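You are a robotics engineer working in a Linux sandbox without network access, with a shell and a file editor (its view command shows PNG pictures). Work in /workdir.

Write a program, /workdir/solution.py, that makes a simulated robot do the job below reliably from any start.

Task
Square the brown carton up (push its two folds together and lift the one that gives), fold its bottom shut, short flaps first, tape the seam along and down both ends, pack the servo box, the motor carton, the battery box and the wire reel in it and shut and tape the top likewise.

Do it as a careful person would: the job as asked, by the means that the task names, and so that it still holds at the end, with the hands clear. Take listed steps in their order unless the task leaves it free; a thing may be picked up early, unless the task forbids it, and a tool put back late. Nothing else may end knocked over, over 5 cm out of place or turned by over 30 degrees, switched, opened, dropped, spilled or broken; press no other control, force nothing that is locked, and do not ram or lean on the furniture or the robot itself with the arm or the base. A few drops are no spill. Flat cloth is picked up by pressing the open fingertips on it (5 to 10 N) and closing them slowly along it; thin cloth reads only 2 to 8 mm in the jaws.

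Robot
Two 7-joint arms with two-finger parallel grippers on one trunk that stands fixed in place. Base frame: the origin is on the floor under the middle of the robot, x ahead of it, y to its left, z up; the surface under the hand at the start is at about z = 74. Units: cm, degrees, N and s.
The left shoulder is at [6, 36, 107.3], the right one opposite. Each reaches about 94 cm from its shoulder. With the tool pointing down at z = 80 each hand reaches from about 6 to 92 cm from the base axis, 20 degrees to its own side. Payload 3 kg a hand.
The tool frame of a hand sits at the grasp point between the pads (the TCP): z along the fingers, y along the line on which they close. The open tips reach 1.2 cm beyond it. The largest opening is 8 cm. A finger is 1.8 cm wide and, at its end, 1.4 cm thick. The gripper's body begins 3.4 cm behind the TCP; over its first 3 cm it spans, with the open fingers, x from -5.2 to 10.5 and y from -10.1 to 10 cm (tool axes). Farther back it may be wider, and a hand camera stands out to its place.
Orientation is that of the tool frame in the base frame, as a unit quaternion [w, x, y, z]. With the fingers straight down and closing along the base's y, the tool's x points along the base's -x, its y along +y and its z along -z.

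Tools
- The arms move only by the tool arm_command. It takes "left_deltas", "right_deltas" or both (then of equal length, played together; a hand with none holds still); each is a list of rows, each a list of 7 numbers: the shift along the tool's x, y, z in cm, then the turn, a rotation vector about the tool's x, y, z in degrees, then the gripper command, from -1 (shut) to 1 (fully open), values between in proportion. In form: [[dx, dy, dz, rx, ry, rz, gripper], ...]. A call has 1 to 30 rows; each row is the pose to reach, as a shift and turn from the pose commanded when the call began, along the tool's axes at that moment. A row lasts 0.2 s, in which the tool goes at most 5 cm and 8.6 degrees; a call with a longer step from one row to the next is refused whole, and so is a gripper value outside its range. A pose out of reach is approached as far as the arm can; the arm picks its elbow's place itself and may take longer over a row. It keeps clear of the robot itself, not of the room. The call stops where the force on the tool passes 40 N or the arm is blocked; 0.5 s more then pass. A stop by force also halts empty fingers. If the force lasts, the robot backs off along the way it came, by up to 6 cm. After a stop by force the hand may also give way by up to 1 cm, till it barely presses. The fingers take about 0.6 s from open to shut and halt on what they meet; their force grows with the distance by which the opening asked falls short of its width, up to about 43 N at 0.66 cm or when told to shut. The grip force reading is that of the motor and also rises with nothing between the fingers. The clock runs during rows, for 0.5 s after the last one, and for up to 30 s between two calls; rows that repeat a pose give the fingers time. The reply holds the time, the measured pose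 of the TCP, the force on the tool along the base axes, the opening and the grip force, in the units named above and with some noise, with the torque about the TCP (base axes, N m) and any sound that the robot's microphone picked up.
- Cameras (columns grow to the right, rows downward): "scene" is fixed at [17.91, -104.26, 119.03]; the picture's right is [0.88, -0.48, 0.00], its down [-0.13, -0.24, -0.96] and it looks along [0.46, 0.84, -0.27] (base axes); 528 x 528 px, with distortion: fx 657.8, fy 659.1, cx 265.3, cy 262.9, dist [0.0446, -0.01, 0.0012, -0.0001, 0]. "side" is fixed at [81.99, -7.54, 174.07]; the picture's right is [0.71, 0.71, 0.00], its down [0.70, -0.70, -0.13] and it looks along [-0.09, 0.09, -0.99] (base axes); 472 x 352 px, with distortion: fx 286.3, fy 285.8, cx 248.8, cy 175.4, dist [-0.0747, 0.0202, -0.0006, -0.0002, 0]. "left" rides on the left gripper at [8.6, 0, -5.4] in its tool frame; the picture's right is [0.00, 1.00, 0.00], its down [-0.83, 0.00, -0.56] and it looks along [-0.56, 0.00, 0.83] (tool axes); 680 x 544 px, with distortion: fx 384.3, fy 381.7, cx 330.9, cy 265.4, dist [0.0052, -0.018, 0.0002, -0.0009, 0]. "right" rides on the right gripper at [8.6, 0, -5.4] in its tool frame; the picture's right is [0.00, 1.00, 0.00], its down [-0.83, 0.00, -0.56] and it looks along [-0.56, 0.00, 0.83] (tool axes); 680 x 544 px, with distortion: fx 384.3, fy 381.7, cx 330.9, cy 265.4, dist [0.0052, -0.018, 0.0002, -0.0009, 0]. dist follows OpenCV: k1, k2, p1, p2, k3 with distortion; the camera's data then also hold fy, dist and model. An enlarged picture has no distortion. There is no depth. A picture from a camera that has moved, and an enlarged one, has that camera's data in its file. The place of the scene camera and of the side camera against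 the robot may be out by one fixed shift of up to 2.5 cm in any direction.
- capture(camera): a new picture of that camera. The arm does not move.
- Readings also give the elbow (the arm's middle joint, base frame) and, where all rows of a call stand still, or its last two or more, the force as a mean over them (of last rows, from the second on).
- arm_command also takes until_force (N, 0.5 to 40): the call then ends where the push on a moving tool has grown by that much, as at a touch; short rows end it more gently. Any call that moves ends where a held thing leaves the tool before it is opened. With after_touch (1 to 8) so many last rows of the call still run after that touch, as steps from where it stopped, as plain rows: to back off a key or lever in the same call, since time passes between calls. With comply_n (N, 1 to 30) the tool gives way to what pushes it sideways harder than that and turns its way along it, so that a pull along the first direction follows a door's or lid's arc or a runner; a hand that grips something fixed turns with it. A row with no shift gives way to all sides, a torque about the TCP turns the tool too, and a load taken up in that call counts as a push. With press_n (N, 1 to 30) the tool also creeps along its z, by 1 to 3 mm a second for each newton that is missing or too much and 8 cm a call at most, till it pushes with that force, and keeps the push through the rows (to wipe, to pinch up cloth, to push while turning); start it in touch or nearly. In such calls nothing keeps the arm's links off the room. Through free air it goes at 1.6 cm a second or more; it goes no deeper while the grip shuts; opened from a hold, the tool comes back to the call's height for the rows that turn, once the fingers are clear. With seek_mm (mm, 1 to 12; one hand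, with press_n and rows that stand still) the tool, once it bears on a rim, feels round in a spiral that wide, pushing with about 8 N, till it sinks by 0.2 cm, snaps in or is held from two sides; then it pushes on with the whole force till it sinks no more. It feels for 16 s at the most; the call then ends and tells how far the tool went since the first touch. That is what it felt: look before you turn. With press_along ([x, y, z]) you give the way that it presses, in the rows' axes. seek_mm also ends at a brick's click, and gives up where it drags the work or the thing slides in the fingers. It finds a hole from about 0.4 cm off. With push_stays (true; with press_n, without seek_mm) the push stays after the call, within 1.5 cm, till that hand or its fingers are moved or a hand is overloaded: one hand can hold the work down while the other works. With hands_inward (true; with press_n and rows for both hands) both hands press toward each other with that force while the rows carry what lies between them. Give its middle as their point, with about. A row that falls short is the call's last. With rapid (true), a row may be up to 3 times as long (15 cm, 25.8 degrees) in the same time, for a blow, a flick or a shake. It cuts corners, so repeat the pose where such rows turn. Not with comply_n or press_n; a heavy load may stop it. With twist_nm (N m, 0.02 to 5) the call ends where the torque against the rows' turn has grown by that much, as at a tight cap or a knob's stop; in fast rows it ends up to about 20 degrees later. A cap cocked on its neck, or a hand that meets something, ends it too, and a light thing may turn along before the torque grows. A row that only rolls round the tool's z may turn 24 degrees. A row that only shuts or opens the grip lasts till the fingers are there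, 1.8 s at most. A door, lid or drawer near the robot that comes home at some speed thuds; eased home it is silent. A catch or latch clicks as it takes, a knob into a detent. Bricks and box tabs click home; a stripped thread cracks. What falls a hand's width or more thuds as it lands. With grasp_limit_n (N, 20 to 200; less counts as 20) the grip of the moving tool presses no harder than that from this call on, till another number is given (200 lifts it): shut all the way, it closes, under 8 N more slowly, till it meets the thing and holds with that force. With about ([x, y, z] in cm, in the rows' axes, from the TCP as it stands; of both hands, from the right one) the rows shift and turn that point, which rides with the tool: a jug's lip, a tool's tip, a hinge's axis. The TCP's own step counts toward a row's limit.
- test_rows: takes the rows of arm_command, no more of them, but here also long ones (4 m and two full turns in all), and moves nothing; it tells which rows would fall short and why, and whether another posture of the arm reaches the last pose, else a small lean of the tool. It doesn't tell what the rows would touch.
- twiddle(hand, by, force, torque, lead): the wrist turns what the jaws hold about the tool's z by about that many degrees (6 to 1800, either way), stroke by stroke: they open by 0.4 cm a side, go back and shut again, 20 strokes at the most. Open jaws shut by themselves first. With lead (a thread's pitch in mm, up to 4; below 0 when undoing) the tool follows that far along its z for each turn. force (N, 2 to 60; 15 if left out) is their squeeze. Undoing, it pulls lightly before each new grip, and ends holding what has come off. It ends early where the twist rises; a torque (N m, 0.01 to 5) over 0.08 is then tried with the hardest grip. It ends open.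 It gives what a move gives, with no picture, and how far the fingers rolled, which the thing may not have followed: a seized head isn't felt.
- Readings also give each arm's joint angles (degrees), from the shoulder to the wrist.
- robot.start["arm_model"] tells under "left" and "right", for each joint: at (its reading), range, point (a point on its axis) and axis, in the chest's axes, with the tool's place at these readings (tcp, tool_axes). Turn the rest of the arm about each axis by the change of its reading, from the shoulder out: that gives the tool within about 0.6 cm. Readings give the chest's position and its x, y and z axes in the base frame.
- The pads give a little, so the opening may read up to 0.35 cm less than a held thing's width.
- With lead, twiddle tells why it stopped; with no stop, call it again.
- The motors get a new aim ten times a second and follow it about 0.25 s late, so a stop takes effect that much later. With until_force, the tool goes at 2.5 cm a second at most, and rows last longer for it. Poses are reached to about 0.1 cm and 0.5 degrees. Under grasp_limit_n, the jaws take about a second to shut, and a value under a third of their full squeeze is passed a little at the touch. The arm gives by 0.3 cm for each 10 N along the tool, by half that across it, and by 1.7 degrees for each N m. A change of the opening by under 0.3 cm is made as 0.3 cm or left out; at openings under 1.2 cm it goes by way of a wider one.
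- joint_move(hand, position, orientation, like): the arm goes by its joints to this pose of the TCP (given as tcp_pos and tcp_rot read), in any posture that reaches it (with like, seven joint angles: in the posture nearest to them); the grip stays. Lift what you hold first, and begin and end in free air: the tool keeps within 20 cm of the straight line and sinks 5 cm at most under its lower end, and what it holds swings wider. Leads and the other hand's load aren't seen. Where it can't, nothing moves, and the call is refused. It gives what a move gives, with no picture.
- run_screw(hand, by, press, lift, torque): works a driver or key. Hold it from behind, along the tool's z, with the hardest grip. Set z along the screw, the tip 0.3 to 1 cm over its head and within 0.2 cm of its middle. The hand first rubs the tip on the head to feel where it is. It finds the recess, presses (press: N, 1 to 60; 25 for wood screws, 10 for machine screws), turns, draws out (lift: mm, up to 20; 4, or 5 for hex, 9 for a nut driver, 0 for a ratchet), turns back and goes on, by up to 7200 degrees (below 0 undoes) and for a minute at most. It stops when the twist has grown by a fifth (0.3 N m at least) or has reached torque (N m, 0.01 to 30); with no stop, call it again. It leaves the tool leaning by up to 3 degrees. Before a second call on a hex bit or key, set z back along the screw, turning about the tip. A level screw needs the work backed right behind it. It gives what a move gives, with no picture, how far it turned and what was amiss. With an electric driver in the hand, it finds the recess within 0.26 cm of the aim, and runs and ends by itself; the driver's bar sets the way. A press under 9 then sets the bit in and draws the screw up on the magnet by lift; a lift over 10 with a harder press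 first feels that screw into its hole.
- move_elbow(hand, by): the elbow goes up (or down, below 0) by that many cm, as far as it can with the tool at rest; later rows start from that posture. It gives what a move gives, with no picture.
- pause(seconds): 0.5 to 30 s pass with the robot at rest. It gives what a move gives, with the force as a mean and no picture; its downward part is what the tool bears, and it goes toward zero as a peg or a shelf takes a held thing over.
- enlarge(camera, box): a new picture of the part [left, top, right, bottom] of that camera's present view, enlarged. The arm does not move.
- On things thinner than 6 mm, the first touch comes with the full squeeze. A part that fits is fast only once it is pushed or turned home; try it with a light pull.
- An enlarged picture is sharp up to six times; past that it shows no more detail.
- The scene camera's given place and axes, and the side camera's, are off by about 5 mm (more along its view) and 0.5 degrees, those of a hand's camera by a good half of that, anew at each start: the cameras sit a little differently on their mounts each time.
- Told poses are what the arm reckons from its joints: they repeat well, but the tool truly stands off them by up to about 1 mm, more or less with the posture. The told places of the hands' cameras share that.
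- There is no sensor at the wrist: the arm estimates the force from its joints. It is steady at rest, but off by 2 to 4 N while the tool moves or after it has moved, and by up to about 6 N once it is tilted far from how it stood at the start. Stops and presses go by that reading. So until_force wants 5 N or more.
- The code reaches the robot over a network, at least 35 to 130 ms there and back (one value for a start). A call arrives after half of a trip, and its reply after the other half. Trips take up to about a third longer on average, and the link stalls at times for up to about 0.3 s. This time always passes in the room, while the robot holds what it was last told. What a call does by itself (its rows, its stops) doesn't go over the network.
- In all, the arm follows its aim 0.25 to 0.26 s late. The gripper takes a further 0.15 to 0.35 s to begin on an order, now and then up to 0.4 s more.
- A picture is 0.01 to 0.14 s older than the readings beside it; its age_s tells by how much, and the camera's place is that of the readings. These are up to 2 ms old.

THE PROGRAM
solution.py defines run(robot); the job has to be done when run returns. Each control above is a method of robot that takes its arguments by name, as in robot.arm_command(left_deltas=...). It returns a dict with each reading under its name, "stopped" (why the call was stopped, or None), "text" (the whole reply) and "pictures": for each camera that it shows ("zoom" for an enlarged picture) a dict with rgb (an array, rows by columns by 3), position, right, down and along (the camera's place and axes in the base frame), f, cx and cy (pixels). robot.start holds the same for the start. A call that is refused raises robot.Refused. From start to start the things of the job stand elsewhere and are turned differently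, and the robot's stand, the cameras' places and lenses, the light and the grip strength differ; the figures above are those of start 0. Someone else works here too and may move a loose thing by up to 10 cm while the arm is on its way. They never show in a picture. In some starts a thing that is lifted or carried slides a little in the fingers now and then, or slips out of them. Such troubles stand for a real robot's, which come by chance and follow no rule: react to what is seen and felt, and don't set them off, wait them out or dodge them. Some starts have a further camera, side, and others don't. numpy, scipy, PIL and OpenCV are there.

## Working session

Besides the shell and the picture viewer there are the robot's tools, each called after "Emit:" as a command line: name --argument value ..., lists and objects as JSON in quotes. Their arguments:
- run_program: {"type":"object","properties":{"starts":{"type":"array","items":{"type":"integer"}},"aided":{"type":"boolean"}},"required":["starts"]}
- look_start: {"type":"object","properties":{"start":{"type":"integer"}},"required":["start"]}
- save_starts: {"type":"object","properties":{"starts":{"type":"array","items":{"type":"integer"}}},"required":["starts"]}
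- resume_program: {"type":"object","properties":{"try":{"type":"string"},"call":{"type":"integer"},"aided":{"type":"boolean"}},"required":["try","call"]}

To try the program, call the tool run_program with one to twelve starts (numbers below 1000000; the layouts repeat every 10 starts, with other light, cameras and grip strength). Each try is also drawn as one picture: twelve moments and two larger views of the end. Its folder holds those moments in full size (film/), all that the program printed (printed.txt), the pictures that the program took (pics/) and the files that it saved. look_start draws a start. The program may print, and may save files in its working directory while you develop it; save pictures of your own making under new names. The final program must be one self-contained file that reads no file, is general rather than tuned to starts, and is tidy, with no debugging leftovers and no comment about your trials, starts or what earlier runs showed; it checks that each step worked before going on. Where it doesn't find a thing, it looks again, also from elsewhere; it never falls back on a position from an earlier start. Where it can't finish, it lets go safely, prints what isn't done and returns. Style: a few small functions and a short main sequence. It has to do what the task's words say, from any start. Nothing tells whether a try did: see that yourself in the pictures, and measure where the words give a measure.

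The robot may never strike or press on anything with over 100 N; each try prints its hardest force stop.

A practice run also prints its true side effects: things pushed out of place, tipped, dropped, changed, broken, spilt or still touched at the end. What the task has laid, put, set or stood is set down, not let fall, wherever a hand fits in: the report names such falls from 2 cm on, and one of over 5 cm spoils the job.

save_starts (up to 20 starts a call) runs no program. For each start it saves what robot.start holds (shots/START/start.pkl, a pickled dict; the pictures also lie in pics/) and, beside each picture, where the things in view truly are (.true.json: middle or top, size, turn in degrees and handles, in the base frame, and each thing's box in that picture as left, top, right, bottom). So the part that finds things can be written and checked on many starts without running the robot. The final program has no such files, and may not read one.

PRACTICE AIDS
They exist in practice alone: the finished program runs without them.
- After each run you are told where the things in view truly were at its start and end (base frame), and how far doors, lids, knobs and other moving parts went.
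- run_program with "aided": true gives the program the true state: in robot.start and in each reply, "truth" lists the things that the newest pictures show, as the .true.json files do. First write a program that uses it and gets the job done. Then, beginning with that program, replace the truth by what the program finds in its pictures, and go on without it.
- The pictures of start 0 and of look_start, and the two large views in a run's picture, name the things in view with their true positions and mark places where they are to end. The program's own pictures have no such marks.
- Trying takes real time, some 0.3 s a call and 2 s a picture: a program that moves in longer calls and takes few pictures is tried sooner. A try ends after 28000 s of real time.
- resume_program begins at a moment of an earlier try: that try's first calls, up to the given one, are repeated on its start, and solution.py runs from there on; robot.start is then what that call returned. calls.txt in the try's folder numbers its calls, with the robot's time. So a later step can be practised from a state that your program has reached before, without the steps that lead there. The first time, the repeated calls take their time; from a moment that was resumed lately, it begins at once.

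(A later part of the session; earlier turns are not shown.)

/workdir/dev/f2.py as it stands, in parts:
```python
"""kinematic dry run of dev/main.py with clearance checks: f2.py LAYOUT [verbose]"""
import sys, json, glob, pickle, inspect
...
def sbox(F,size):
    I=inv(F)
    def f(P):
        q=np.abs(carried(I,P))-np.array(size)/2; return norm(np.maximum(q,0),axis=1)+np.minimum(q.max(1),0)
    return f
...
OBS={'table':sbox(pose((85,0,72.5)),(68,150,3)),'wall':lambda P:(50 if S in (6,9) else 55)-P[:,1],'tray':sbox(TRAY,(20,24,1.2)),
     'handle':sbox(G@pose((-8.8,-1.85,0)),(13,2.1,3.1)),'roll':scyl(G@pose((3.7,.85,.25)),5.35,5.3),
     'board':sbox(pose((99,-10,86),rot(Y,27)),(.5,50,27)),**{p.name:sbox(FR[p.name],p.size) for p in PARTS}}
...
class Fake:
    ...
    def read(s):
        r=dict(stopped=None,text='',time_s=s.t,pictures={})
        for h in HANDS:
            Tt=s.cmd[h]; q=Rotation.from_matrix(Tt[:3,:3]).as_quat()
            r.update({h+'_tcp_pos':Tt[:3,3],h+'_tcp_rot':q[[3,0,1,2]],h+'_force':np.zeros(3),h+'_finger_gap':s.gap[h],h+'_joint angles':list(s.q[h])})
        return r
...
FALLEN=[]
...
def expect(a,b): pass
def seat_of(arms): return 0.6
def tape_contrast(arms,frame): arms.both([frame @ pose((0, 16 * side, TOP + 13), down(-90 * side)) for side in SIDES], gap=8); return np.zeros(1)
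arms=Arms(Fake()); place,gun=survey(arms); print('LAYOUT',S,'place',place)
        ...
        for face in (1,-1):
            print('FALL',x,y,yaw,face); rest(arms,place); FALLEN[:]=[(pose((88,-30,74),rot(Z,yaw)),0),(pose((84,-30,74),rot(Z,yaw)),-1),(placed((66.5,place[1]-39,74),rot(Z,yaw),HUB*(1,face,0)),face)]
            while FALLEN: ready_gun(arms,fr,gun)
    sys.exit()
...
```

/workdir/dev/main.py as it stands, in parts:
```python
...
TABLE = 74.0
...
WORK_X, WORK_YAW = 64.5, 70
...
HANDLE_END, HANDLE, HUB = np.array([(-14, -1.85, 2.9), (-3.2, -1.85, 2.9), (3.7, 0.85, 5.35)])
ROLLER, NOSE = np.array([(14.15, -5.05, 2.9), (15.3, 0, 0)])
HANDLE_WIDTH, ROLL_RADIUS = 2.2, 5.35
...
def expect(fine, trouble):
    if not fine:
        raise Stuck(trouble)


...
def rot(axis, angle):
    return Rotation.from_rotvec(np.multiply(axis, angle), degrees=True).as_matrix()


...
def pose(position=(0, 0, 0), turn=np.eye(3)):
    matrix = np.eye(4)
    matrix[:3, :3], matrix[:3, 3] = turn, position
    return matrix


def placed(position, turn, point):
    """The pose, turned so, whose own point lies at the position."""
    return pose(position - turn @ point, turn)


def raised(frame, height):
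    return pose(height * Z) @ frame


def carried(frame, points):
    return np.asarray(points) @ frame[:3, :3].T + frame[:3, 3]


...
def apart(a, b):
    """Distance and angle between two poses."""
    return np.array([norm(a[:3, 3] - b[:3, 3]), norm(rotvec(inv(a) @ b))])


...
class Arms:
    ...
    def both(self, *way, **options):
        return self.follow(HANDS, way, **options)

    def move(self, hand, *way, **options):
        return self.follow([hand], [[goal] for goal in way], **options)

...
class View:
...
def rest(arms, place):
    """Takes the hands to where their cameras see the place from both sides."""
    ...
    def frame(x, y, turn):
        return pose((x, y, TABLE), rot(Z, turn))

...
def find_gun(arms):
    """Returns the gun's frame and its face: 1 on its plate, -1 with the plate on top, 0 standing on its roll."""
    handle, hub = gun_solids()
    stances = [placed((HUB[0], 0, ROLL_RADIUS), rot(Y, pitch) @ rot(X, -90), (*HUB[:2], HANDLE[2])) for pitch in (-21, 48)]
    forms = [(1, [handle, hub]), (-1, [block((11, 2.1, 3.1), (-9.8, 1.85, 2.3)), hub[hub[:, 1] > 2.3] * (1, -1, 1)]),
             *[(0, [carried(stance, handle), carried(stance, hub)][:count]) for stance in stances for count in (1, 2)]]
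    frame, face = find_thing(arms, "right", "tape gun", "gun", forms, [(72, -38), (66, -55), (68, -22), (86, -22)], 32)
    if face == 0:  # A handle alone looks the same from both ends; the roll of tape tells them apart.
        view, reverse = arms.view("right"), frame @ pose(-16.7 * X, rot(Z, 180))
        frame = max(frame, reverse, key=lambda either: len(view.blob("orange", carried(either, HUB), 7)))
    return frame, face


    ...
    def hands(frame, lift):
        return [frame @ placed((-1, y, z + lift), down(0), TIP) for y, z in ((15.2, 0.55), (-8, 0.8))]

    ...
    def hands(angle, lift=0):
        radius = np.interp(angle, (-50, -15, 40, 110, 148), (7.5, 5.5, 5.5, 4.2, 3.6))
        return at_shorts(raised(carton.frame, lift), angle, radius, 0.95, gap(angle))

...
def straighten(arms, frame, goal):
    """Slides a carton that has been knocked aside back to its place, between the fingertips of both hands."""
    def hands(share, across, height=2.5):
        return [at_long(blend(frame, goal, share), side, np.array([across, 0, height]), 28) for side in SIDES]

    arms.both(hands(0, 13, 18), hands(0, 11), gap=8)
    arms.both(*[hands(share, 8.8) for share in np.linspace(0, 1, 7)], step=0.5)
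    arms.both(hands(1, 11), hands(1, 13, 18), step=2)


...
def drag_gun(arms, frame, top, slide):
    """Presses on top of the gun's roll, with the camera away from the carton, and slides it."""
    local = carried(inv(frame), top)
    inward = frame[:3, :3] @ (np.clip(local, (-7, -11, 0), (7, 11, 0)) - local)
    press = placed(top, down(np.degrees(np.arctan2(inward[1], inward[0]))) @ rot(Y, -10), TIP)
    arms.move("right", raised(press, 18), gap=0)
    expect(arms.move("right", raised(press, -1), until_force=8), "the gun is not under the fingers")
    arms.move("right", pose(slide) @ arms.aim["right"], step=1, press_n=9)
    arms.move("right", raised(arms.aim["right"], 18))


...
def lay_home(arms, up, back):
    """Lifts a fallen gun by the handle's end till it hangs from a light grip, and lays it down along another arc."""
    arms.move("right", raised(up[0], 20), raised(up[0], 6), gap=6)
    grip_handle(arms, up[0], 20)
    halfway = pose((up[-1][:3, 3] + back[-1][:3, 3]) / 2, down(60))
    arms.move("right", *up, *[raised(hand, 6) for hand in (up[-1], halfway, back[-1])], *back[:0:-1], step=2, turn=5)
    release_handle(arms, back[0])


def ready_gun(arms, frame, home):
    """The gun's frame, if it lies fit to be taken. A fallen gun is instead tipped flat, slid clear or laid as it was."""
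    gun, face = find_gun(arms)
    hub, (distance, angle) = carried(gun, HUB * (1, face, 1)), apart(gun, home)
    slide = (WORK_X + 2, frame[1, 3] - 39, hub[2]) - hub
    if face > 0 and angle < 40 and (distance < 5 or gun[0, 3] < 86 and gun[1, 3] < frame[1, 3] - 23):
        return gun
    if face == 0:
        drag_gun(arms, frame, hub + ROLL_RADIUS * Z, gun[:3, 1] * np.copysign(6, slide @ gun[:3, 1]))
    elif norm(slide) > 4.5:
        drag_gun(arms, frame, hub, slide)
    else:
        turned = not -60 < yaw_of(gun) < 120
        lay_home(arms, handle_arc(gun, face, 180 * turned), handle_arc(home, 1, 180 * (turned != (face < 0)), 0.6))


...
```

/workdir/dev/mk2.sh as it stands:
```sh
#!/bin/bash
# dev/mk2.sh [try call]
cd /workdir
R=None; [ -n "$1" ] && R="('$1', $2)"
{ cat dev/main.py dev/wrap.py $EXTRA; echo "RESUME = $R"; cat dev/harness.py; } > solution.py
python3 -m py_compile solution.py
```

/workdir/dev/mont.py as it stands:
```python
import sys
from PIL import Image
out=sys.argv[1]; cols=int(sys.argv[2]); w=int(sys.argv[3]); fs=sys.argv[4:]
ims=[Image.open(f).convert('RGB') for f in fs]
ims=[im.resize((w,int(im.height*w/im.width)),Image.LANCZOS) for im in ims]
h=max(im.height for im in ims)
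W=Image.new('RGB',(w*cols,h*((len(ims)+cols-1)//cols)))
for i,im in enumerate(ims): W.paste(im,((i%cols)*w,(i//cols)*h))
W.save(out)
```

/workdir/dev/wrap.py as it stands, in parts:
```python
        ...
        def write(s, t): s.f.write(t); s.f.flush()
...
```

View /workdir/tmp/m.jpg

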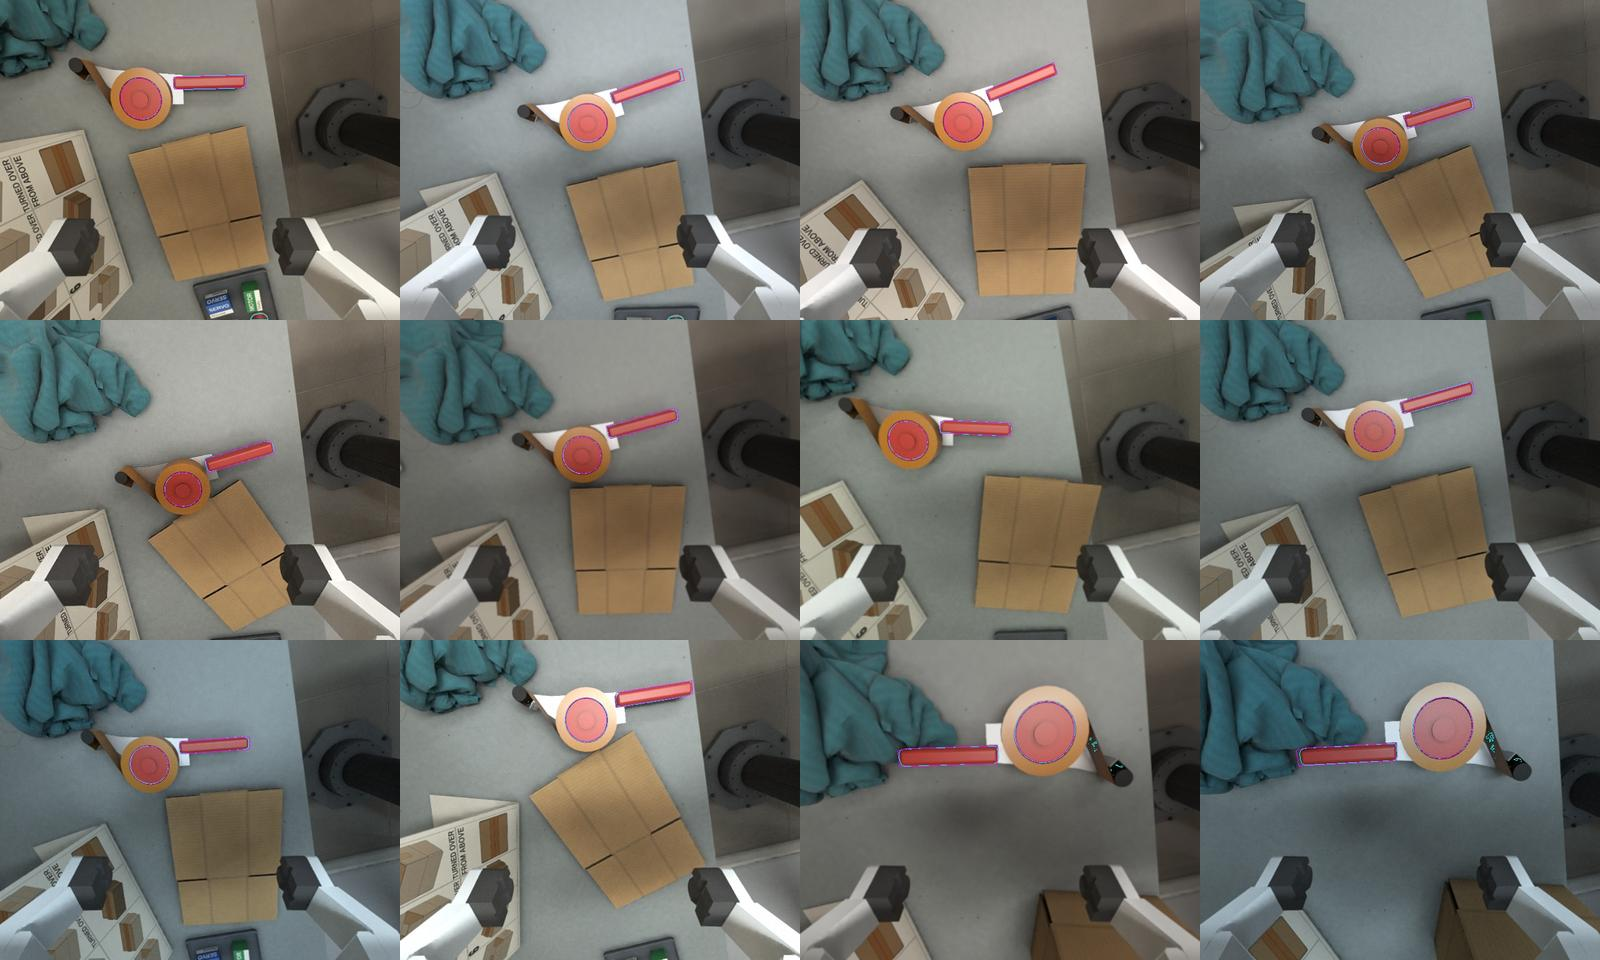

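```bash
cd /workdir && grep -B9 -A2 'FOUND tape gun 0' runs/061_start83/detail.txt | grep -v ERR | cut -c1-90 | head -12;  grep -B9 -A2 'FOUND tape gun 0' runs/061_start89/detail.txt | grep -v ERR | cut -c1-90 | head -12; python3 dev/mont.py tmp/m.jpg 2 600 runs/061_start83/fit075.jpg runs/061_start89/fit116.jpg
```

```text
  fit71 gun [ 66.17 -21.12 114.28] overlap 0.608 (0.1s)
  fit72 gun [ 66.38 -21.07 111.54] overlap 0.585 (0.2s)
  #148 t248 find_thing:394  r[ 67.6 -12.6 100.8] F[-1  2  0] g8.0
  fit73 gun [ 65.21 -21.67  54.89] overlap 0.404 (0.1s)
  fit74 gun [ 69.12 -26.05 -58.94] overlap 0.525 (0.1s)
  fit75 gun [ 59.84  -9.53 131.61] overlap 0.802 (0.1s)
  fit76 gun [ 59.84  -9.7  132.41] overlap 0.777 (0.2s)
  fit77 gun [ 63.28 -13.3  125.88] overlap 0.467 (0.1s)
  fit78 gun [ 63.3  -13.3  125.94] overlap 0.455 (0.2s)
   FOUND tape gun 0 [59.84 -9.53] 132
  #152 t251 drag_gun:801  r[ 73.4 -24.9 103.9] F[-1  1  0] g0.0 G17
  fit112 gun [ 76.24 -11.84  64.89] overlap 0.654 (0.1s)
  fit113 gun [ 76.26 -11.93  64.6 ] overlap 0.643 (0.2s)
  #218 t371 find_thing:394  r[ 76.3  -6.6 100.9] F[ 2  0 -1] g7.98
  fit114 gun [  76.06  -20.65 -111.99] overlap 0.505 (0.2s)
  fit115 gun [ 75.41 -20.1  -98.18] overlap 0.605 (0.2s)
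  fit116 gun [79.81 -1.38 81.09] overlap 0.800 (0.2s)
  fit117 gun [79.99 -1.31 79.64] overlap 0.770 (0.2s)
  fit118 gun [  76.32  -13.02 -103.93] overlap 0.399 (0.2s)
  fit119 gun [  76.25  -13.   -100.66] overlap 0.376 (0.2s)
   FOUND tape gun 0 [79.81 -1.38] 81
  #222 t374 drag_gun:801  r[ 76.8 -21.6 103.9] F[0 0 0] g0.0 G22
--
```

View /workdir/tmp/m.jpg

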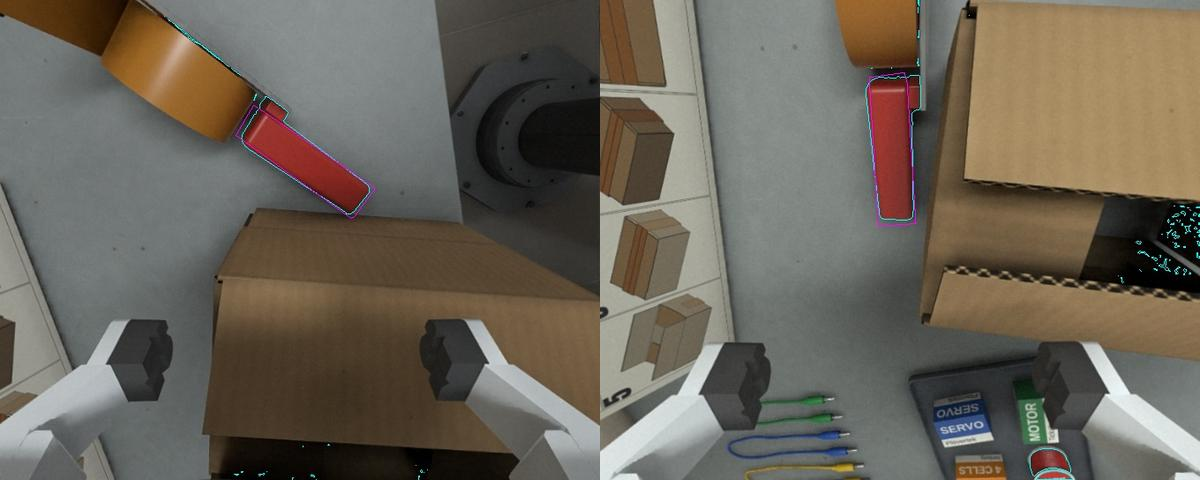

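```bash
cd /workdir && python3 - <<'E'
s=open('dev/main.py').read()
def rep(a,b):
    global s
    assert s.count(a)==1,a
    s=s.replace(a,b)
rep("for pitch in (-21, 48)]","for pitch in (-21, 20, 48)]")
rep("hands(share, 8.8)","hands(share, 8.5)")
rep("""    arms.both(*[hands(share, 8.5) for share in np.linspace(0, 1, 7)], step=0.5)""","""    arms.both(*[hands(share, 8.5) for share in np.linspace(0, 1, 7)], step=0.5)""")
rep("""    expect(arms.move("right", raised(press, -1), until_force=8), "the gun is not under the fingers")""",
    """    expect(arms.move("right", raised(press, TABLE + 4 - top[2]), until_force=8), "the gun is not under the fingers")""")
rep("raised(up[0], 6), gap=6)","raised(up[0], 6), gap=4.5)")
rep("""    hub, (distance, angle) = carried(gun, HUB * (1, face, 1)), apart(gun, home)
    slide = (WORK_X + 2, frame[1, 3] - 39, hub[2]) - hub
    if face > 0""","""    distance, angle = apart(gun, home)
    if face > 0""")
rep("""    if face == 0:
        drag_gun(arms, frame, hub + ROLL_RADIUS * Z, gun[:3, 1] * np.copysign(6, slide @ gun[:3, 1]))
""","""    hub, end, nose = carried(gun, np.multiply([HUB, HANDLE_END, NOSE], (1, face, 1)))
    slide = np.array([WORK_X + 2 - hub[0], frame[1, 3] - max(end[1] + 26, nose[1] + 17), 0])
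    if face == 0:
        away = hub - frame[:3, 3]
        sideways = gun[:3, 1] * np.copysign(6, gun[:3, 1] @ (away if norm(away) < 24 else slide))
        drag_gun(arms, frame, hub + ROLL_RADIUS * Z, sideways)
""")
open('dev/main.py','w').write(s)
f=open('dev/f2.py').read()
old=f[f.index("            print('FALL'"):f.index("            while FALLEN")]
new="""            g=placed((66.5,0,74),rot(Z,yaw),HUB*(1,face,0)); e,n=carried(g,np.multiply([HANDLE_END,NOSE],(1,face,1))); g[1,3]+=place[1]-max(e[1]+26,n[1]+17)+float(os.environ.get('DY',0))
            OBS['carton']=sbox(pose(place+9*Z,rot(Z,WORK_YAW)),(15.7,22.7,22))
            print('FALL',yaw,face); rest(arms,place); FALLEN[:]=[(pose((88,-30,74),rot(Z,yaw)),0),(pose((84,-30,74),rot(Z,yaw)),-1),(g,face)]
"""
f=f.replace(old,new)
open('dev/f2.py','w').write(f)
E
for L in 1 4; do DY=3 FALL=1 python3 dev/f2.py $L 2>&1 | sed -n '/^FALL/,$p' | cut -c1-150 | grep -B1 -v '^FALL' | grep -v '^--' | head -30; done
```

```text
FALL -180 1
Traceback (most recent call last):
  File "/workdir/dev/f2.py", line 127, in <module>
    while FALLEN: ready_gun(arms,fr,gun)
                  ~~~~~~~~~^^^^^^^^^^^^^
  File "main", line 824, in ready_gun
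  File "main", line 442, in find_gun
  File "main", line 156, in view
  File "main", line 138, in call
AttributeError: 'Fake' object has no attribute 'capture'
FALL -180 1
Traceback (most recent call last):
  File "/workdir/dev/f2.py", line 127, in <module>
    while FALLEN: ready_gun(arms,fr,gun)
                  ~~~~~~~~~^^^^^^^^^^^^^
  File "main", line 824, in ready_gun
  File "main", line 442, in find_gun
  File "main", line 156, in view
  File "main", line 138, in call
AttributeError: 'Fake' object has no attribute 'capture'
```

```bash
cd /workdir && sed -i 's/^def seat_of(arms): return 0.6/def seat_of(arms): return 0.6\nArms.view=lambda s,h: FV()/' dev/f2.py && for L in 1 4; do DY=3 FALL=1 python3 dev/f2.py $L 2>&1 | sed -n '/^FALL/,$p' | cut -c1-150 | grep -B1 -v '^FALL' | grep -v '^--' | head -30; done
```

```text
FALL -180 1
    lay_home:818 r J6 1.5 ;
FALL -180 -1
    lay_home:818 r J6 0.1 ;
    lay_home:818 r J6 1.2 ;
FALL -135 1
    lay_home:818 r J6 2.9 ;
FALL -135 -1
    lay_home:818 r J6 -0.3 ;
    lay_home:818 r J6 6.7 ;
FALL -90 1
    drag_gun:802 r board 2.3 11;
    lay_home:818 r J6 3.7 ;
FALL -90 -1
    drag_gun:802 r board 2.3 11;
    lay_home:818 r J6 -0.4 ;
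    lay_home:818 r J6 6.6 ;
FALL -45 1
    drag_gun:802 r board 2.0 11;
    drag_gun:803 r board 2.5 11;
    drag_gun:802 r board 2.8 11;
    lay_home:818 r J6 -0.2 ;
FALL -45 -1
    drag_gun:802 r board 2.0 11;
    drag_gun:803 r board 2.5 11;
    drag_gun:802 r board 2.8 11;
    lay_home:818 r J6 7.5 ;
FALL 0 1
    drag_gun:802 r board 1.3 61;
    drag_gun:803 r board 2.0 61;
FALL -180 1
    lay_home:818 r J6 7.1 ;
FALL -180 -1
    lay_home:818 r J6 2.9 ;
    lay_home:818 r J6 3.7 ;
FALL -135 1
    drag_gun:802 r board 2.5 11;
FALL -135 -1
    drag_gun:802 r board 2.5 11;
    lay_home:818 r J6 3.0 ;
    lay_home:818 r J6 7.9 ;
FALL -90 1
    drag_gun:802 r board 1.8 11;
    drag_gun:803 r board 2.6 11;
FALL -90 -1
    drag_gun:802 r board 1.8 11;
    drag_gun:803 r board 2.6 11;
    lay_home:818 r J6 3.1 ;
    lay_home:818 r J6 8.0 ;
FALL -45 1
    drag_gun:802 r board 1.4 11;
    drag_gun:803 r board 2.0 11;
    drag_gun:802 r board 2.3 11;
    lay_home:818 r J6 4.2 ;
FALL -45 -1
    drag_gun:802 r board 1.4 11;
    drag_gun:803 r board 2.0 11;
    drag_gun:802 r board 2.3 11;
FALL 0 1
    drag_gun:802 r board 1.8 11;
```

```bash
cd /workdir && for L in 0 1 4 9; do DY=3 FALL=1 python3 dev/f2.py $L 2>&1 | sed -n '/^FALL/,$p' | cut -c1-150 | awk '/^FALL/{h=$0} /carton|LIMIT|MISS|arms/{print h, $0}' | head -10; done; EXTRA=dev/x8.py dev/mk2.sh
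```

```text
FALL -180 1     drag_gun:803 r carton 0.9 0;
FALL -180 -1     drag_gun:803 r carton 0.9 0;
FALL 45 1     drag_gun:802 r board 0.6 61; r carton -0.3 76;
FALL 45 1     drag_gun:803 r board 1.2 61; r carton -3.5 76;
FALL 45 1     drag_gun:804 r carton -1.3 78;
FALL 45 1     drag_gun:802 r board 1.4 61; r carton 1.2 76;
FALL 45 1     drag_gun:803 r board 2.1 61; r carton 0.9 22;
FALL 45 -1     drag_gun:802 r board 0.6 61; r carton -0.3 76;
FALL 45 -1     drag_gun:803 r board 1.2 61; r carton -3.5 76;
FALL 45 -1     drag_gun:804 r carton -1.3 78;
```

Emit:
run_program --starts '[83,85,88,89]' --aided true

```text
start 83: the program ran to its end; ended at 1344 s after 775 calls; force stops 0; side effects: none; picture: runs/062_start83/film.png
truly, at the start (base frame, cm): brown carton middle [67.0, 2.5, 74.2], turned -81.0 degrees; servo box middle [74.5, 27.1, 76.1], turned -174.0 degrees; brown carton inside top [62.6, 1.7, 81.8], turned -81.0 degrees; motor carton middle [65.7, 27.1, 75.9], turned -92.0 degrees; battery box middle [74.1, 37.8, 76.0], turned 177.0 degrees; wire reel middle [65.1, 37.7, 76.0], turned -178.0 degrees; brown carton front bottom flap middle [58.2, 1.0, 74.2], turned to 0.0 degrees (shut 90.0, open 0.0); brown carton left bottom flap middle [58.0, 4.5, 74.8], turned to 0.0 degrees (shut 90.0, open 0.0); spares tray middle [69.9, 32.4, 74.6], turned -178.0 degrees; brown carton back bottom flap middle [60.7, -13.8, 75.1], turned to 0.0 degrees (shut 90.0, open 0.0); brown carton right bottom flap middle [61.6, -17.2, 74.4], turned to -0.0 degrees (shut 90.0, open 0.0); brown carton left wall middle [66.4, 5.9, 74.8], turned to 2.0 degrees (shut 90.0, open 0.0); brown carton back wall middle [69.4, -12.3, 75.1], turned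 to 178.0 degrees (shut 90.0, open 0.0); brown carton right wall middle [70.0, -15.8, 74.4], turned to 2.0 degrees (shut 90.0, open 0.0)
truly, at the end (base frame, cm): brown carton middle [54.9, 12.6, 86.6], turned 163.0 degrees; servo box middle [74.5, 27.1, 76.1], turned -174.0 degrees; brown carton inside top [52.7, 5.2, 91.1], turned 163.0 degrees; motor carton middle [65.7, 27.1, 75.9], turned -92.0 degrees; battery box middle [74.1, 37.8, 76.0], turned 177.0 degrees; wire reel middle [65.1, 37.7, 76.0], turned -178.0 degrees; brown carton front bottom flap middle [54.0, 9.7, 94.0], turned to 52.3 degrees (shut 90.0, open 0.0); brown carton right bottom flap middle [45.3, 7.4, 91.4], turned to 88.8 degrees (shut 90.0, open 0.0); brown carton left bottom flap middle [59.4, 3.3, 91.3], turned to 90.1 degrees (shut 90.0, open 0.0); brown carton back bottom flap middle [50.7, 1.0, 94.0], turned to 53.0 degrees (shut 90.0, open 0.0); brown carton right wall middle [41.7, 8.6, 86.6], turned to 87.4 degrees (shut 90.0, open 0.0); brown carton back wall middle [49.8, -1.9, 86.6], turned to 92.6 degrees (shut 90.0, open 0.0); brown carton left wall middle [63.0, 2.0, 86.6], turned to 87.4 degrees (shut 90.0, open 0.0); brown carton front top flap middle [54.9, 12.5, 77.8], turned to 0.5 degrees (shut 90.0, open 0.0); spares tray middle [69.9, 32.4, 74.6], turned -178.0 degrees
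truly, parts that move: brown carton front bottom flap turns from 90 (shut) to 0 (open) degrees: 0 at the start, 0 to 90.3 on the way, 52.3 at the end; brown carton left bottom flap turns from 90 (shut) to 0 (open) degrees: 0 at the start, 0 to 150.2 on the way, 90.1 at the end; brown carton back bottom flap turns from 90 (shut) to 0 (open) degrees: 0 at the start, -2.1 to 90.4 on the way, 53 at the end; brown carton right bottom flap turns from 90 (shut) to 0 (open) degrees: -0 at the start, -0 to 143 on the way, 88.8 at the end; brown carton left wall turns from 90 (shut) to 0 (open) degrees: 2 at the start, 2 to 135 on the way, 87.4 at the end; brown carton back wall turns from 90 (shut) to 0 (open) degrees: 178 at the start, 45 to 178 on the way, 92.6 at the end; brown carton right wall turns from 90 (shut) to 0 (open) degrees: 2 at the start, 2 to 135 on the way, 87.4 at the end; brown carton right top flap turns from 90 (shut) to 0 (open) degrees: -0 at the start, -0 to -0 on the way, -0 at the end
l; the commanded pose is now the measured one
take 1 ok in 208 s
take 2 ok in 101 s
take 3 ok in 106 s
take 4 ok in 119 s
take 5: stopped in row 4 (right hand): the arm was blocked (forearm on something outside); the commanded pose is now the measured one
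take 5: stopped in row 4 (right hand): the arm was blocked (forearm on something outside); the commanded pose is now the measured one
take 5: a pose is out of reach
take 5: a pose is out of reach
take 5: a pose is out of reach
take 5: a pose is out of reach
take 5: a pose is out of reach
take 5: a pose is out of reach
take 5: a pose is out of reach
take 5: a pose is out of reach
take 5: a pose is out of reach
take 5: a pose is out of reach

start 85: the program ran to its end; ended at 988 s after 523 calls; force stops 0; side effects: none; picture: runs/062_start85/film.png
truly, at the start (base frame, cm): brown carton middle [74.5, 2.2, 74.2], turned -104.0 degrees; servo box middle [68.8, 35.2, 76.1], turned 128.0 degrees; brown carton inside top [70.2, 3.2, 81.8], turned -104.0 degrees; motor carton middle [64.1, 42.7, 75.9], turned -150.0 degrees; battery box middle [77.7, 41.1, 76.0], turned 119.0 degrees; wire reel middle [72.8, 48.7, 76.0], turned 124.0 degrees; brown carton back bottom flap middle [62.4, -10.3, 75.1], turned to 0.0 degrees (shut 90.0, open 0.0); brown carton front bottom flap middle [65.9, 4.2, 74.2], turned to 0.0 degrees (shut 90.0, open 0.0); brown carton right bottom flap middle [61.9, -13.9, 74.4], turned to -0.0 degrees (shut 90.0, open 0.0); brown carton left bottom flap middle [67.1, 7.6, 74.8], turned to 0.0 degrees (shut 90.0, open 0.0); brown carton back wall middle [71.0, -12.4, 75.1], turned to 178.0 degrees (shut 90.0, open 0.0); brown carton right wall middle [70.2, -15.9, 74.4], turned to 2.0 degrees (shut 90.0, open 0.0); brown carton left wall middle [75.3, 5.6, 74.8], turned to 2.0 degrees (shut 90.0, open 0.0); brown carton back top flap middle [79.6, -14.5, 75.1], turned to 0.0 degrees (shut 90.0, open 0.0); brown carton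 front top flap middle [83.1, 0.1, 74.2], turned to 0.0 degrees (shut 90.0, open 0.0); brown carton right top flap middle [78.4, -17.8, 74.4], turned to -0.0 degrees (shut 90.0, open 0.0)
truly, at the end (base frame, cm): brown carton middle [66.4, 4.5, 86.6], turned 162.0 degrees; servo box middle [68.8, 35.2, 76.1], turned 128.0 degrees; brown carton inside top [64.1, -2.8, 91.1], turned 162.0 degrees; motor carton middle [64.1, 42.7, 75.9], turned -150.0 degrees; battery box middle [77.7, 41.1, 76.0], turned 119.0 degrees; wire reel middle [72.8, 48.7, 76.0], turned 124.0 degrees; brown carton back bottom flap middle [62.2, -7.1, 94.0], turned to 52.6 degrees (shut 90.0, open 0.0); brown carton back wall middle [61.2, -10.0, 86.6], turned to 91.8 degrees (shut 90.0, open 0.0); brown carton front bottom flap middle [65.5, 1.6, 94.0], turned to 52.6 degrees (shut 90.0, open 0.0); brown carton left bottom flap middle [70.9, -5.0, 91.4], turned to 88.4 degrees (shut 90.0, open 0.0); brown carton right bottom flap middle [56.8, -0.6, 91.4], turned to 89.4 degrees (shut 90.0, open 0.0); brown carton right wall middle [53.2, 0.7, 86.6], turned to 88.2 degrees (shut 90.0, open 0.0); brown carton left wall middle [74.5, -6.3, 86.6], turned to 88.2 degrees (shut 90.0, open 0.0); brown carton back top flap middle [61.3, -10.0, 77.8], turned to 0.8 degrees (shut 90.0, open 0.0)
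truly, parts that move: brown carton back bottom flap turns from 90 (shut) to 0 (open) degrees: 0 at the start, -2.3 to 90.3 on the way, 52.6 at the end; brown carton front bottom flap turns from 90 (shut) to 0 (open) degrees: 0 at the start, 0 to 90.3 on the way, 52.6 at the end; brown carton right bottom flap turns from 90 (shut) to 0 (open) degrees: -0 at the start, -0 to 148.7 on the way, 89.4 at the end; brown carton left bottom flap turns from 90 (shut) to 0 (open) degrees: 0 at the start, 0 to 147.1 on the way, 88.4 at the end; brown carton back wall turns from 90 (shut) to 0 (open) degrees: 178 at the start, 45 to 178 on the way, 91.8 at the end; brown carton right wall turns from 90 (shut) to 0 (open) degrees: 2 at the start, 2 to 135 on the way, 88.2 at the end; brown carton left wall turns from 90 (shut) to 0 (open) degrees: 2 at the start, 2 to 135 on the way, 88.2 at the end; brown carton back top flap turns from 90 (shut) to 0 (open) degrees: 0 at the start, -0.3 to 0.9 on the way, 0.8 at the end
take 0 ok in 18 s
take 1 ok in 100 s
take 2 ok in 122 s
take 3 ok in 98 s
take 4 ok in 106 s
take 5 ok in 103 s
take 6 ok in 99 s

start 88: the program ran to its end; ended at 549 s after 314 calls; force stops 0; side effects: none; picture: runs/062_start88/film.png
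truly, at the start (base frame, cm): brown carton middle [73.4, -0.5, 74.2], turned -100.0 degrees; servo box middle [83.5, 20.0, 76.1], turned -179.0 degrees; brown carton inside top [69.0, 0.3, 81.8], turned -100.0 degrees; motor carton middle [74.7, 20.8, 75.9], turned -97.0 degrees; battery box middle [84.1, 30.7, 76.0], turned 172.0 degrees; wire reel middle [75.1, 31.4, 76.0], turned 177.0 degrees; brown carton back bottom flap middle [62.1, -13.7, 75.1], turned to 0.0 degrees (shut 90.0, open 0.0); brown carton back wall middle [70.8, -15.3, 75.1], turned to 178.0 degrees (shut 90.0, open 0.0); brown carton back top flap middle [79.6, -16.8, 75.1], turned to 0.0 degrees (shut 90.0, open 0.0); brown carton front bottom flap middle [64.7, 1.0, 74.2], turned to 0.0 degrees (shut 90.0, open 0.0); brown carton left bottom flap middle [65.7, 4.4, 74.8], turned to 0.0 degrees (shut 90.0, open 0.0); brown carton left wall middle [74.0, 2.9, 74.8], turned to 2.0 degrees (shut 90.0, open 0.0); brown carton front top flap middle [82.2, -2.1, 74.2], turned to 0.0 degrees (shut 90.0, open 0.0); brown carton left top flap middle [82.4, 1.4, 74.8], turned to 0.0 degrees (shut 90.0, open 0.0); red tape gun middle [77.7, -36.5, 76.9], turned -11.0 degrees; carton leaflet middle [104.4, -4.0, 87.3], turned -85.0 degrees
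truly, at the end (base frame, cm): brown carton middle [63.8, -1.2, 86.6], turned 160.0 degrees; servo box middle [83.5, 20.0, 76.1], turned -179.0 degrees; motor carton middle [74.7, 20.8, 75.9], turned -97.0 degrees; battery box middle [84.1, 30.7, 76.0], turned 172.0 degrees; wire reel middle [75.1, 31.4, 76.0], turned 177.0 degrees; brown carton front bottom flap middle [62.8, -4.0, 94.1], turned to 52.1 degrees (shut 90.0, open 0.0); brown carton back bottom flap middle [59.2, -12.6, 94.0], turned to 52.5 degrees (shut 90.0, open 0.0); brown carton left bottom flap middle [67.9, -10.8, 91.4], turned to 88.3 degrees (shut 90.0, open 0.0); brown carton back wall middle [58.1, -15.5, 86.6], turned to 91.7 degrees (shut 90.0, open 0.0); brown carton right bottom flap middle [54.0, -5.9, 91.3], turned to 90.8 degrees (shut 90.0, open 0.0); brown carton left wall middle [71.5, -12.2, 86.6], turned to 88.3 degrees (shut 90.0, open 0.0); brown carton right wall middle [50.5, -4.5, 86.6], turned to 88.3 degrees (shut 90.0, open 0.0); brown carton front top flap middle [63.8, -1.2, 77.8], turned to 0.1 degrees (shut 90.0, open 0.0); brown carton back top flap middle [58.1, -15.5, 77.8], turned to 0.2 degrees (shut 90.0, open 0.0); brown carton left top flap middle [71.4, -12.2, 78.2], turned to 1.3 degrees (shut 90.0, open 0.0); brown carton right top flap middle [50.5, -4.5, 78.2], turned to 0.0 degrees (shut 90.0, open 0.0)
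truly, parts that move: brown carton back bottom flap turns from 90 (shut) to 0 (open) degrees: 0 at the start, -2.3 to 90.3 on the way, 52.5 at the end; brown carton back wall turns from 90 (shut) to 0 (open) degrees: 178 at the start, 45 to 178 on the way, 91.7 at the end; brown carton back top flap turns from 90 (shut) to 0 (open) degrees: 0 at the start, -0.3 to 0.3 on the way, 0.2 at the end; brown carton front bottom flap turns from 90 (shut) to 0 (open) degrees: 0 at the start, 0 to 90.3 on the way, 52.1 at the end; brown carton left bottom flap turns from 90 (shut) to 0 (open) degrees: 0 at the start, 0 to 145.3 on the way, 88.3 at the end; brown carton left wall turns from 90 (shut) to 0 (open) degrees: 2 at the start, 2 to 135 on the way, 88.3 at the end; brown carton front top flap turns from 90 (shut) to 0 (open) degrees: 0 at the start, 0 to 0.8 on the way, 0.1 at the end; brown carton left top flap turns from 90 (shut) to 0 (open) degrees: 0 at the start, 0 to 1.4 on the way, 1.3 at the end
take 0 ok in 18 s
straighten
straighten
straighten
straighten
straighten
straighten
straighten
straighten
straighten
straighten

start 89: the program ran to its end; ended at 1091 s after 622 calls; force stops 6, the hardest at 40 N; side effects: none; picture: runs/062_start89/film.png
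truly, at the start (base frame, cm): brown carton middle [68.7, -10.2, 74.2], turned -73.0 degrees; servo box middle [79.0, 24.1, 76.1], turned -174.0 degrees; brown carton inside top [64.5, -11.5, 81.8], turned -73.0 degrees; motor carton middle [70.2, 24.0, 75.9], turned -92.0 degrees; battery box middle [78.5, 34.8, 76.0], turned 177.0 degrees; wire reel middle [69.5, 34.6, 76.0], turned -178.0 degrees; brown carton left bottom flap middle [59.6, -9.3, 74.8], turned to 0.0 degrees (shut 90.0, open 0.0); brown carton front bottom flap middle [60.2, -12.8, 74.2], turned to 0.0 degrees (shut 90.0, open 0.0); brown carton back bottom flap middle [64.7, -27.1, 75.1], turned to 0.0 degrees (shut 90.0, open 0.0); spares tray middle [74.3, 29.4, 74.6], turned -178.0 degrees; brown carton left wall middle [67.7, -6.8, 74.8], turned to 2.0 degrees (shut 90.0, open 0.0); brown carton right bottom flap middle [66.1, -30.4, 74.4], turned to -0.0 degrees (shut 90.0, open 0.0); brown carton back wall middle [73.2, -24.5, 75.1], turned to 178.0 degrees (shut 90.0, open 0.0); brown carton left top flap middle [75.8, -4.3, 74.8], turned to 0.0 degrees (shut 90.0, open 0.0); brown carton front top flap middle [77.2, -7.6, 74.2], turned to 0.0 degrees (shut 90.0, open 0.0); red tape gun middle [68.7, -43.0, 76.9], turned -6.0 degrees
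truly, at the end (base frame, cm): brown carton middle [65.0, 3.3, 86.6], turned 162.0 degrees; servo box middle [79.0, 24.1, 76.1], turned -174.0 degrees; brown carton inside top [62.7, -4.1, 91.1], turned 162.0 degrees; motor carton middle [70.2, 24.0, 75.9], turned -92.0 degrees; battery box middle [78.5, 34.8, 76.0], turned 177.0 degrees; wire reel middle [69.5, 34.6, 76.0], turned -178.0 degrees; red tape gun middle [74.9, -23.5, 78.9], turned -106.0 degrees; brown carton left bottom flap middle [69.4, -6.1, 91.4], turned to 89.1 degrees (shut 90.0, open 0.0); brown carton back bottom flap middle [60.6, -8.3, 94.0], turned to 52.4 degrees (shut 90.0, open 0.0); brown carton left wall middle [73.0, -7.4, 86.6], turned to 87.4 degrees (shut 90.0, open 0.0); brown carton back wall middle [59.7, -11.2, 86.6], turned to 92.6 degrees (shut 90.0, open 0.0); brown carton front bottom flap middle [64.1, 0.4, 94.0], turned to 52.3 degrees (shut 90.0, open 0.0); brown carton left top flap middle [73.0, -7.4, 78.2], turned to 0.4 degrees (shut 90.0, open 0.0); brown carton right bottom flap middle [55.3, -1.8, 91.4], turned to 88.8 degrees (shut 90.0, open 0.0); brown carton back top flap middle [59.7, -11.1, 77.8], turned to 0.7 degrees (shut 90.0, open 0.0); brown carton right wall middle [51.7, -0.5, 86.6], turned to 87.4 degrees (shut 90.0, open 0.0)
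truly, parts that move: brown carton left bottom flap turns from 90 (shut) to 0 (open) degrees: 0 at the start, 0 to 148.6 on the way, 89.1 at the end; brown carton front bottom flap turns from 90 (shut) to 0 (open) degrees: 0 at the start, 0 to 90.1 on the way, 52.3 at the end; brown carton back bottom flap turns from 90 (shut) to 0 (open) degrees: 0 at the start, -2.3 to 90.3 on the way, 52.4 at the end; brown carton left wall turns from 90 (shut) to 0 (open) degrees: 2 at the start, 2 to 135 on the way, 87.4 at the end; brown carton right bottom flap turns from 90 (shut) to 0 (open) degrees: -0 at the start, -0 to 147 on the way, 88.8 at the end; brown carton back wall turns from 90 (shut) to 0 (open) degrees: 178 at the start, 45 to 178 on the way, 92.6 at the end; brown carton left top flap turns from 90 (shut) to 0 (open) degrees: 0 at the start, 0 to 0.4 on the way, 0.4 at the end; brown carton front top flap turns from 90 (shut) to 0 (open) degrees: 0 at the start, 0 to 1.7 on the way, 1.1 at the end
is now the measured one
take 5: stopped in row 4 (right hand): the force on the tool passed its limit at 40 N (the readings are from after the stop); the commanded pose is now the measured one
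take 5: stopped in row 3 (right hand): the force on the tool passed its limit at 40 N (the readings are from after the stop); the commanded pose is now the measured one
take 5: stopped in row 2 (right hand): the force on the tool passed its limit at 40 N (the readings are from after the stop); the commanded pose is now the measured one
take 5: stopped in row 4 (right hand): the force on the tool passed its limit at 40 N (the readings are from after the stop); the commanded pose is now the measured one
```

```bash
cd /workdir && for s in 83 88 89; do echo "--- $s"; sed -n '/== take 0/,$p' runs/062_start$s/detail.txt | grep -E '^take|drop|MOVED|straighten$|stopped=' | grep -v 'changed by as much' | uniq | sed 's/MOVED red tape gun//; s/stopped=stopped in//' | cut -c1-130 | head -36; done; grep -A8 -m1 '^straighten' runs/062_start88/detail.txt | cut -c1-150
```

```text
--- 83
take 0 ok in 17 s
  drop 0 at 1.94
    [ 73.2 -31.9  76.9] -> [ 90.1 -21.7  81. ] -153.0 90
    [ 90.1 -21.7  81. ] -> [ 94.4 -22.8  81.5] -139.0 90
    [ 94.4 -22.8  81.5] -> [ 88.4 -13.8  76.9] -142.0 0
    [ 88.4 -13.8  76.9] -> [ 69.2 -37.7  76.9] -142.0 0
  #214 t375 lay_home:818  r[ 75.  -31.   90.9] F[0 0 0] g0.0 G15  row 10 (right hand): the held thing left the tool; the commanded
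take 1: stopped in row 10 (right hand): the held thing left the tool; the commanded pose is now the measured one
    [ 69.2 -37.7  76.9] -> [ 67.9 -35.8  76.9] -145.0 0
    [ 67.9 -35.8  76.9] -> [ 73.8 -32.1  76.9] 2.0 0
take 1 ok in 208 s
  drop 1 at 1.78
    [ 73.8 -32.1  76.9] -> [ 88.2 -16.1  76.9] -145.0 0
    [ 88.2 -16.1  76.9] -> [ 69.1 -37.2  76.9] -145.0 0
    [ 69.1 -37.2  76.9] -> [ 73.6 -32.1  76.9] 2.0 0
take 2 ok in 101 s
  drop 2 at 2.14
    [ 73.6 -32.1  76.9] -> [ 88.8 -10.3  76.9] -148.0 0
    [ 88.8 -10.3  76.9] -> [ 69.5 -36.6  76.9] -148.0 0
    [ 69.5 -36.6  76.9] -> [ 73.7 -32.   76.9] 2.0 0
take 3 ok in 106 s
  drop 3 at 0.68
    [ 73.7 -32.   76.9] -> [ 67.1 -22.9  78.9] -54.0 90
    [ 67.1 -22.9  78.9] -> [ 59.3 -27.8  76.9] -75.0 0
    [ 59.3 -27.8  76.9] -> [ 64.8 -39.8  76.9] -75.0 0
    [ 64.8 -39.8  76.9] -> [ 73.9 -32.   76.9] 3.0 0
take 4 ok in 119 s
  drop 4 at 2.88
    [ 73.9 -32.   76.9] -> [93.  -3.  76.9] 158.0 0
  #488 t888 drag_gun:802  r[89.4 -3.  84. ] F[-1  1 -2] g0.0 G14  row 5 (right hand): the arm was blocked (forearm on something ou
  #489 t890 drag_gun:803  r[88.6 -4.2 84.3] F[ 0 -1 -1] g0.0 G15  row 4 (right hand): the arm was blocked (forearm on something ou
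take 5: stopped in row 4 (right hand): the arm was blocked (forearm on something outside); the commanded pose is now the measured 
  #514 t929 drag_gun:802  r[89.2 -3.  83.8] F[-1  0  0] g0.0 G18  row 5 (right hand): the arm was blocked (forearm on something ou
  #515 t930 drag_gun:803  r[88.4 -4.1 84.2] F[1 2 0] g0.0 G18  row 4 (right hand): the arm was blocked (forearm on something outsi
take 5: stopped in row 4 (right hand): the arm was blocked (forearm on something outside); the commanded pose is now the measured 
take 5: a pose is out of reach
--- 88
take 0 ok in 18 s
  drop 0 at 2.59
    [ 77.7 -36.5  76.9] -> [ 89.9 -35.4  76.7] 179.0 176
    [ 89.9 -35.4  76.7] -> [ 70.5 -32.5  76.7] 179.0 176
    [ 70.5 -32.5  76.7] -> [ 78.6 -36.8  76.9] -11.0 0
straighten
--- 89
take 0 ok in 17 s
  drop 0 at 1.20
    [ 68.7 -43.   76.9] -> [ 91.  -35.1  76.9] 131.0 0
    [ 91.  -35.1  76.9] -> [ 70.4 -33.5  76.9] 133.0 0
    [ 70.4 -33.5  76.9] -> [ 69.4 -42.9  76.9] -6.0 0
take 1 ok in 101 s
  drop 1 at 2.32
    [ 69.4 -42.9  76.9] -> [ 84.6 -15.2  76.9] -156.0 0
    [ 84.6 -15.2  76.9] -> [ 69.9 -37.9  76.9] -156.0 0
    [ 69.9 -37.9  76.9] -> [ 69.3 -42.9  76.9] -7.0 0
take 2 ok in 97 s
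  drop 2 at 0.49
    [ 69.3 -42.9  76.9] -> [ 63.4 -31.1  76.9] -72.0 0
    [ 63.4 -31.1  76.9] -> [ 64.7 -43.3  76.9] -72.0 0
    [ 64.7 -43.3  76.9] -> [ 69.2 -42.9  76.9] -6.0 0
take 3 ok in 94 s
  drop 3 at 1.31
    [ 69.2 -42.9  76.9] -> [ 88.  -37.   78.9] 166.0 90
    [ 88.  -37.   78.9] -> [ 88.7 -29.3  76.9] 127.0 0
    [ 88.7 -29.3  76.9] -> [ 70.2 -33.6  76.9] 126.0 0
    [ 70.2 -33.6  76.9] -> [ 69.3 -42.9  76.9] -7.0 0
take 4 ok in 131 s
  drop 4 at 0.68
    [ 69.3 -42.9  76.9] -> [ 75.7 -21.8  78.9] -100.0 90
    [ 75.7 -21.8  78.9] -> [ 70.5 -21.   78.9] -111.0 90
  #431 t789 drag_gun:803  r[ 69.2 -24.8  85.9] F[0 1 3] g0.0  row 3 (right hand): the force on the tool passed its limit at 40 N (
take 5: stopped in row 3 (right hand): the force on the tool passed its limit at 40 N (the readings are from after the stop); the 
  #452 t823 drag_gun:803  r[ 70.  -25.1  85.9] F[4 0 3] g0.9  row 4 (right hand): the force on the tool passed its limit at 40 N (
take 5: stopped in row 4 (right hand): the force on the tool passed its limit at 40 N (the readings are from after the stop); the 
    [ 71.  -21.2  78.9] -> [ 75.1 -22.8  78.9] -106.0 90
    [ 75.1 -22.8  78.9] -> [ 70.1 -21.4  78.9] -111.0 90
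  #507 t909 drag_gun:803  r[ 68.7 -25.   85.9] F[ 2 -1  3] g0.73  row 3 (right hand): the force on the tool passed its limit at 40
take 5: stopped in row 3 (right hand): the force on the tool passed its limit at 40 N (the readings are from after the stop); the 
  #528 t943 drag_gun:803  r[ 68.3 -25.   85.9] F[ 1 -1  1] g0.0  row 2 (right hand): the force on the tool passed its limit at 40 
take 5: stopped in row 2 (right hand): the force on the tool passed its limit at 40 N (the readings are from after the stop); the 
    [ 69.8 -21.4  78.9] -> [ 71.2 -21.1  78.9] -107.0 90
straighten
  #186 t347 straighten:712  l[66.   1.5 89.3] F[-2 -1  1] g8.0 r[ 55.9 -18.4  89.3] F[ 0  0 -1] g8.0
  #187 t352 straighten:713  l[67.8 -1.  89.4] F[ 3 10  0] g8.0 r[ 61.4 -18.3  89.4] F[-4 -8  0] g8.0
  #188 t355 straighten:714  l[ 69.    2.6 104.9] F[-1  0  0] g8.0 r[ 60.  -22.  104.8] F[ 0  3 -1] g8.0
  #189 t357 rest:324  l[ 59.8   7.9 121.2] F[-1  0  1] g8.0 r[ 59.8 -27.3 121.2] F[3 1 0] g8.0
  #190 t358 rest:326 joint_move l[ 59.8   7.9 121.3] F[0 0 1] g8.0
  #191 t358 rest:326 joint_move r[ 59.8 -27.3 121.2] F[ 3  1 -1] g8.0
  fit125 card [60.84 -8.51 70.27 88.36 96.66 51.03 52.88] overlap 0.968 (1.0s)
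   ERR standing [-0.17  0.    0.  ] yaw 0.4 true corner 88.8
```

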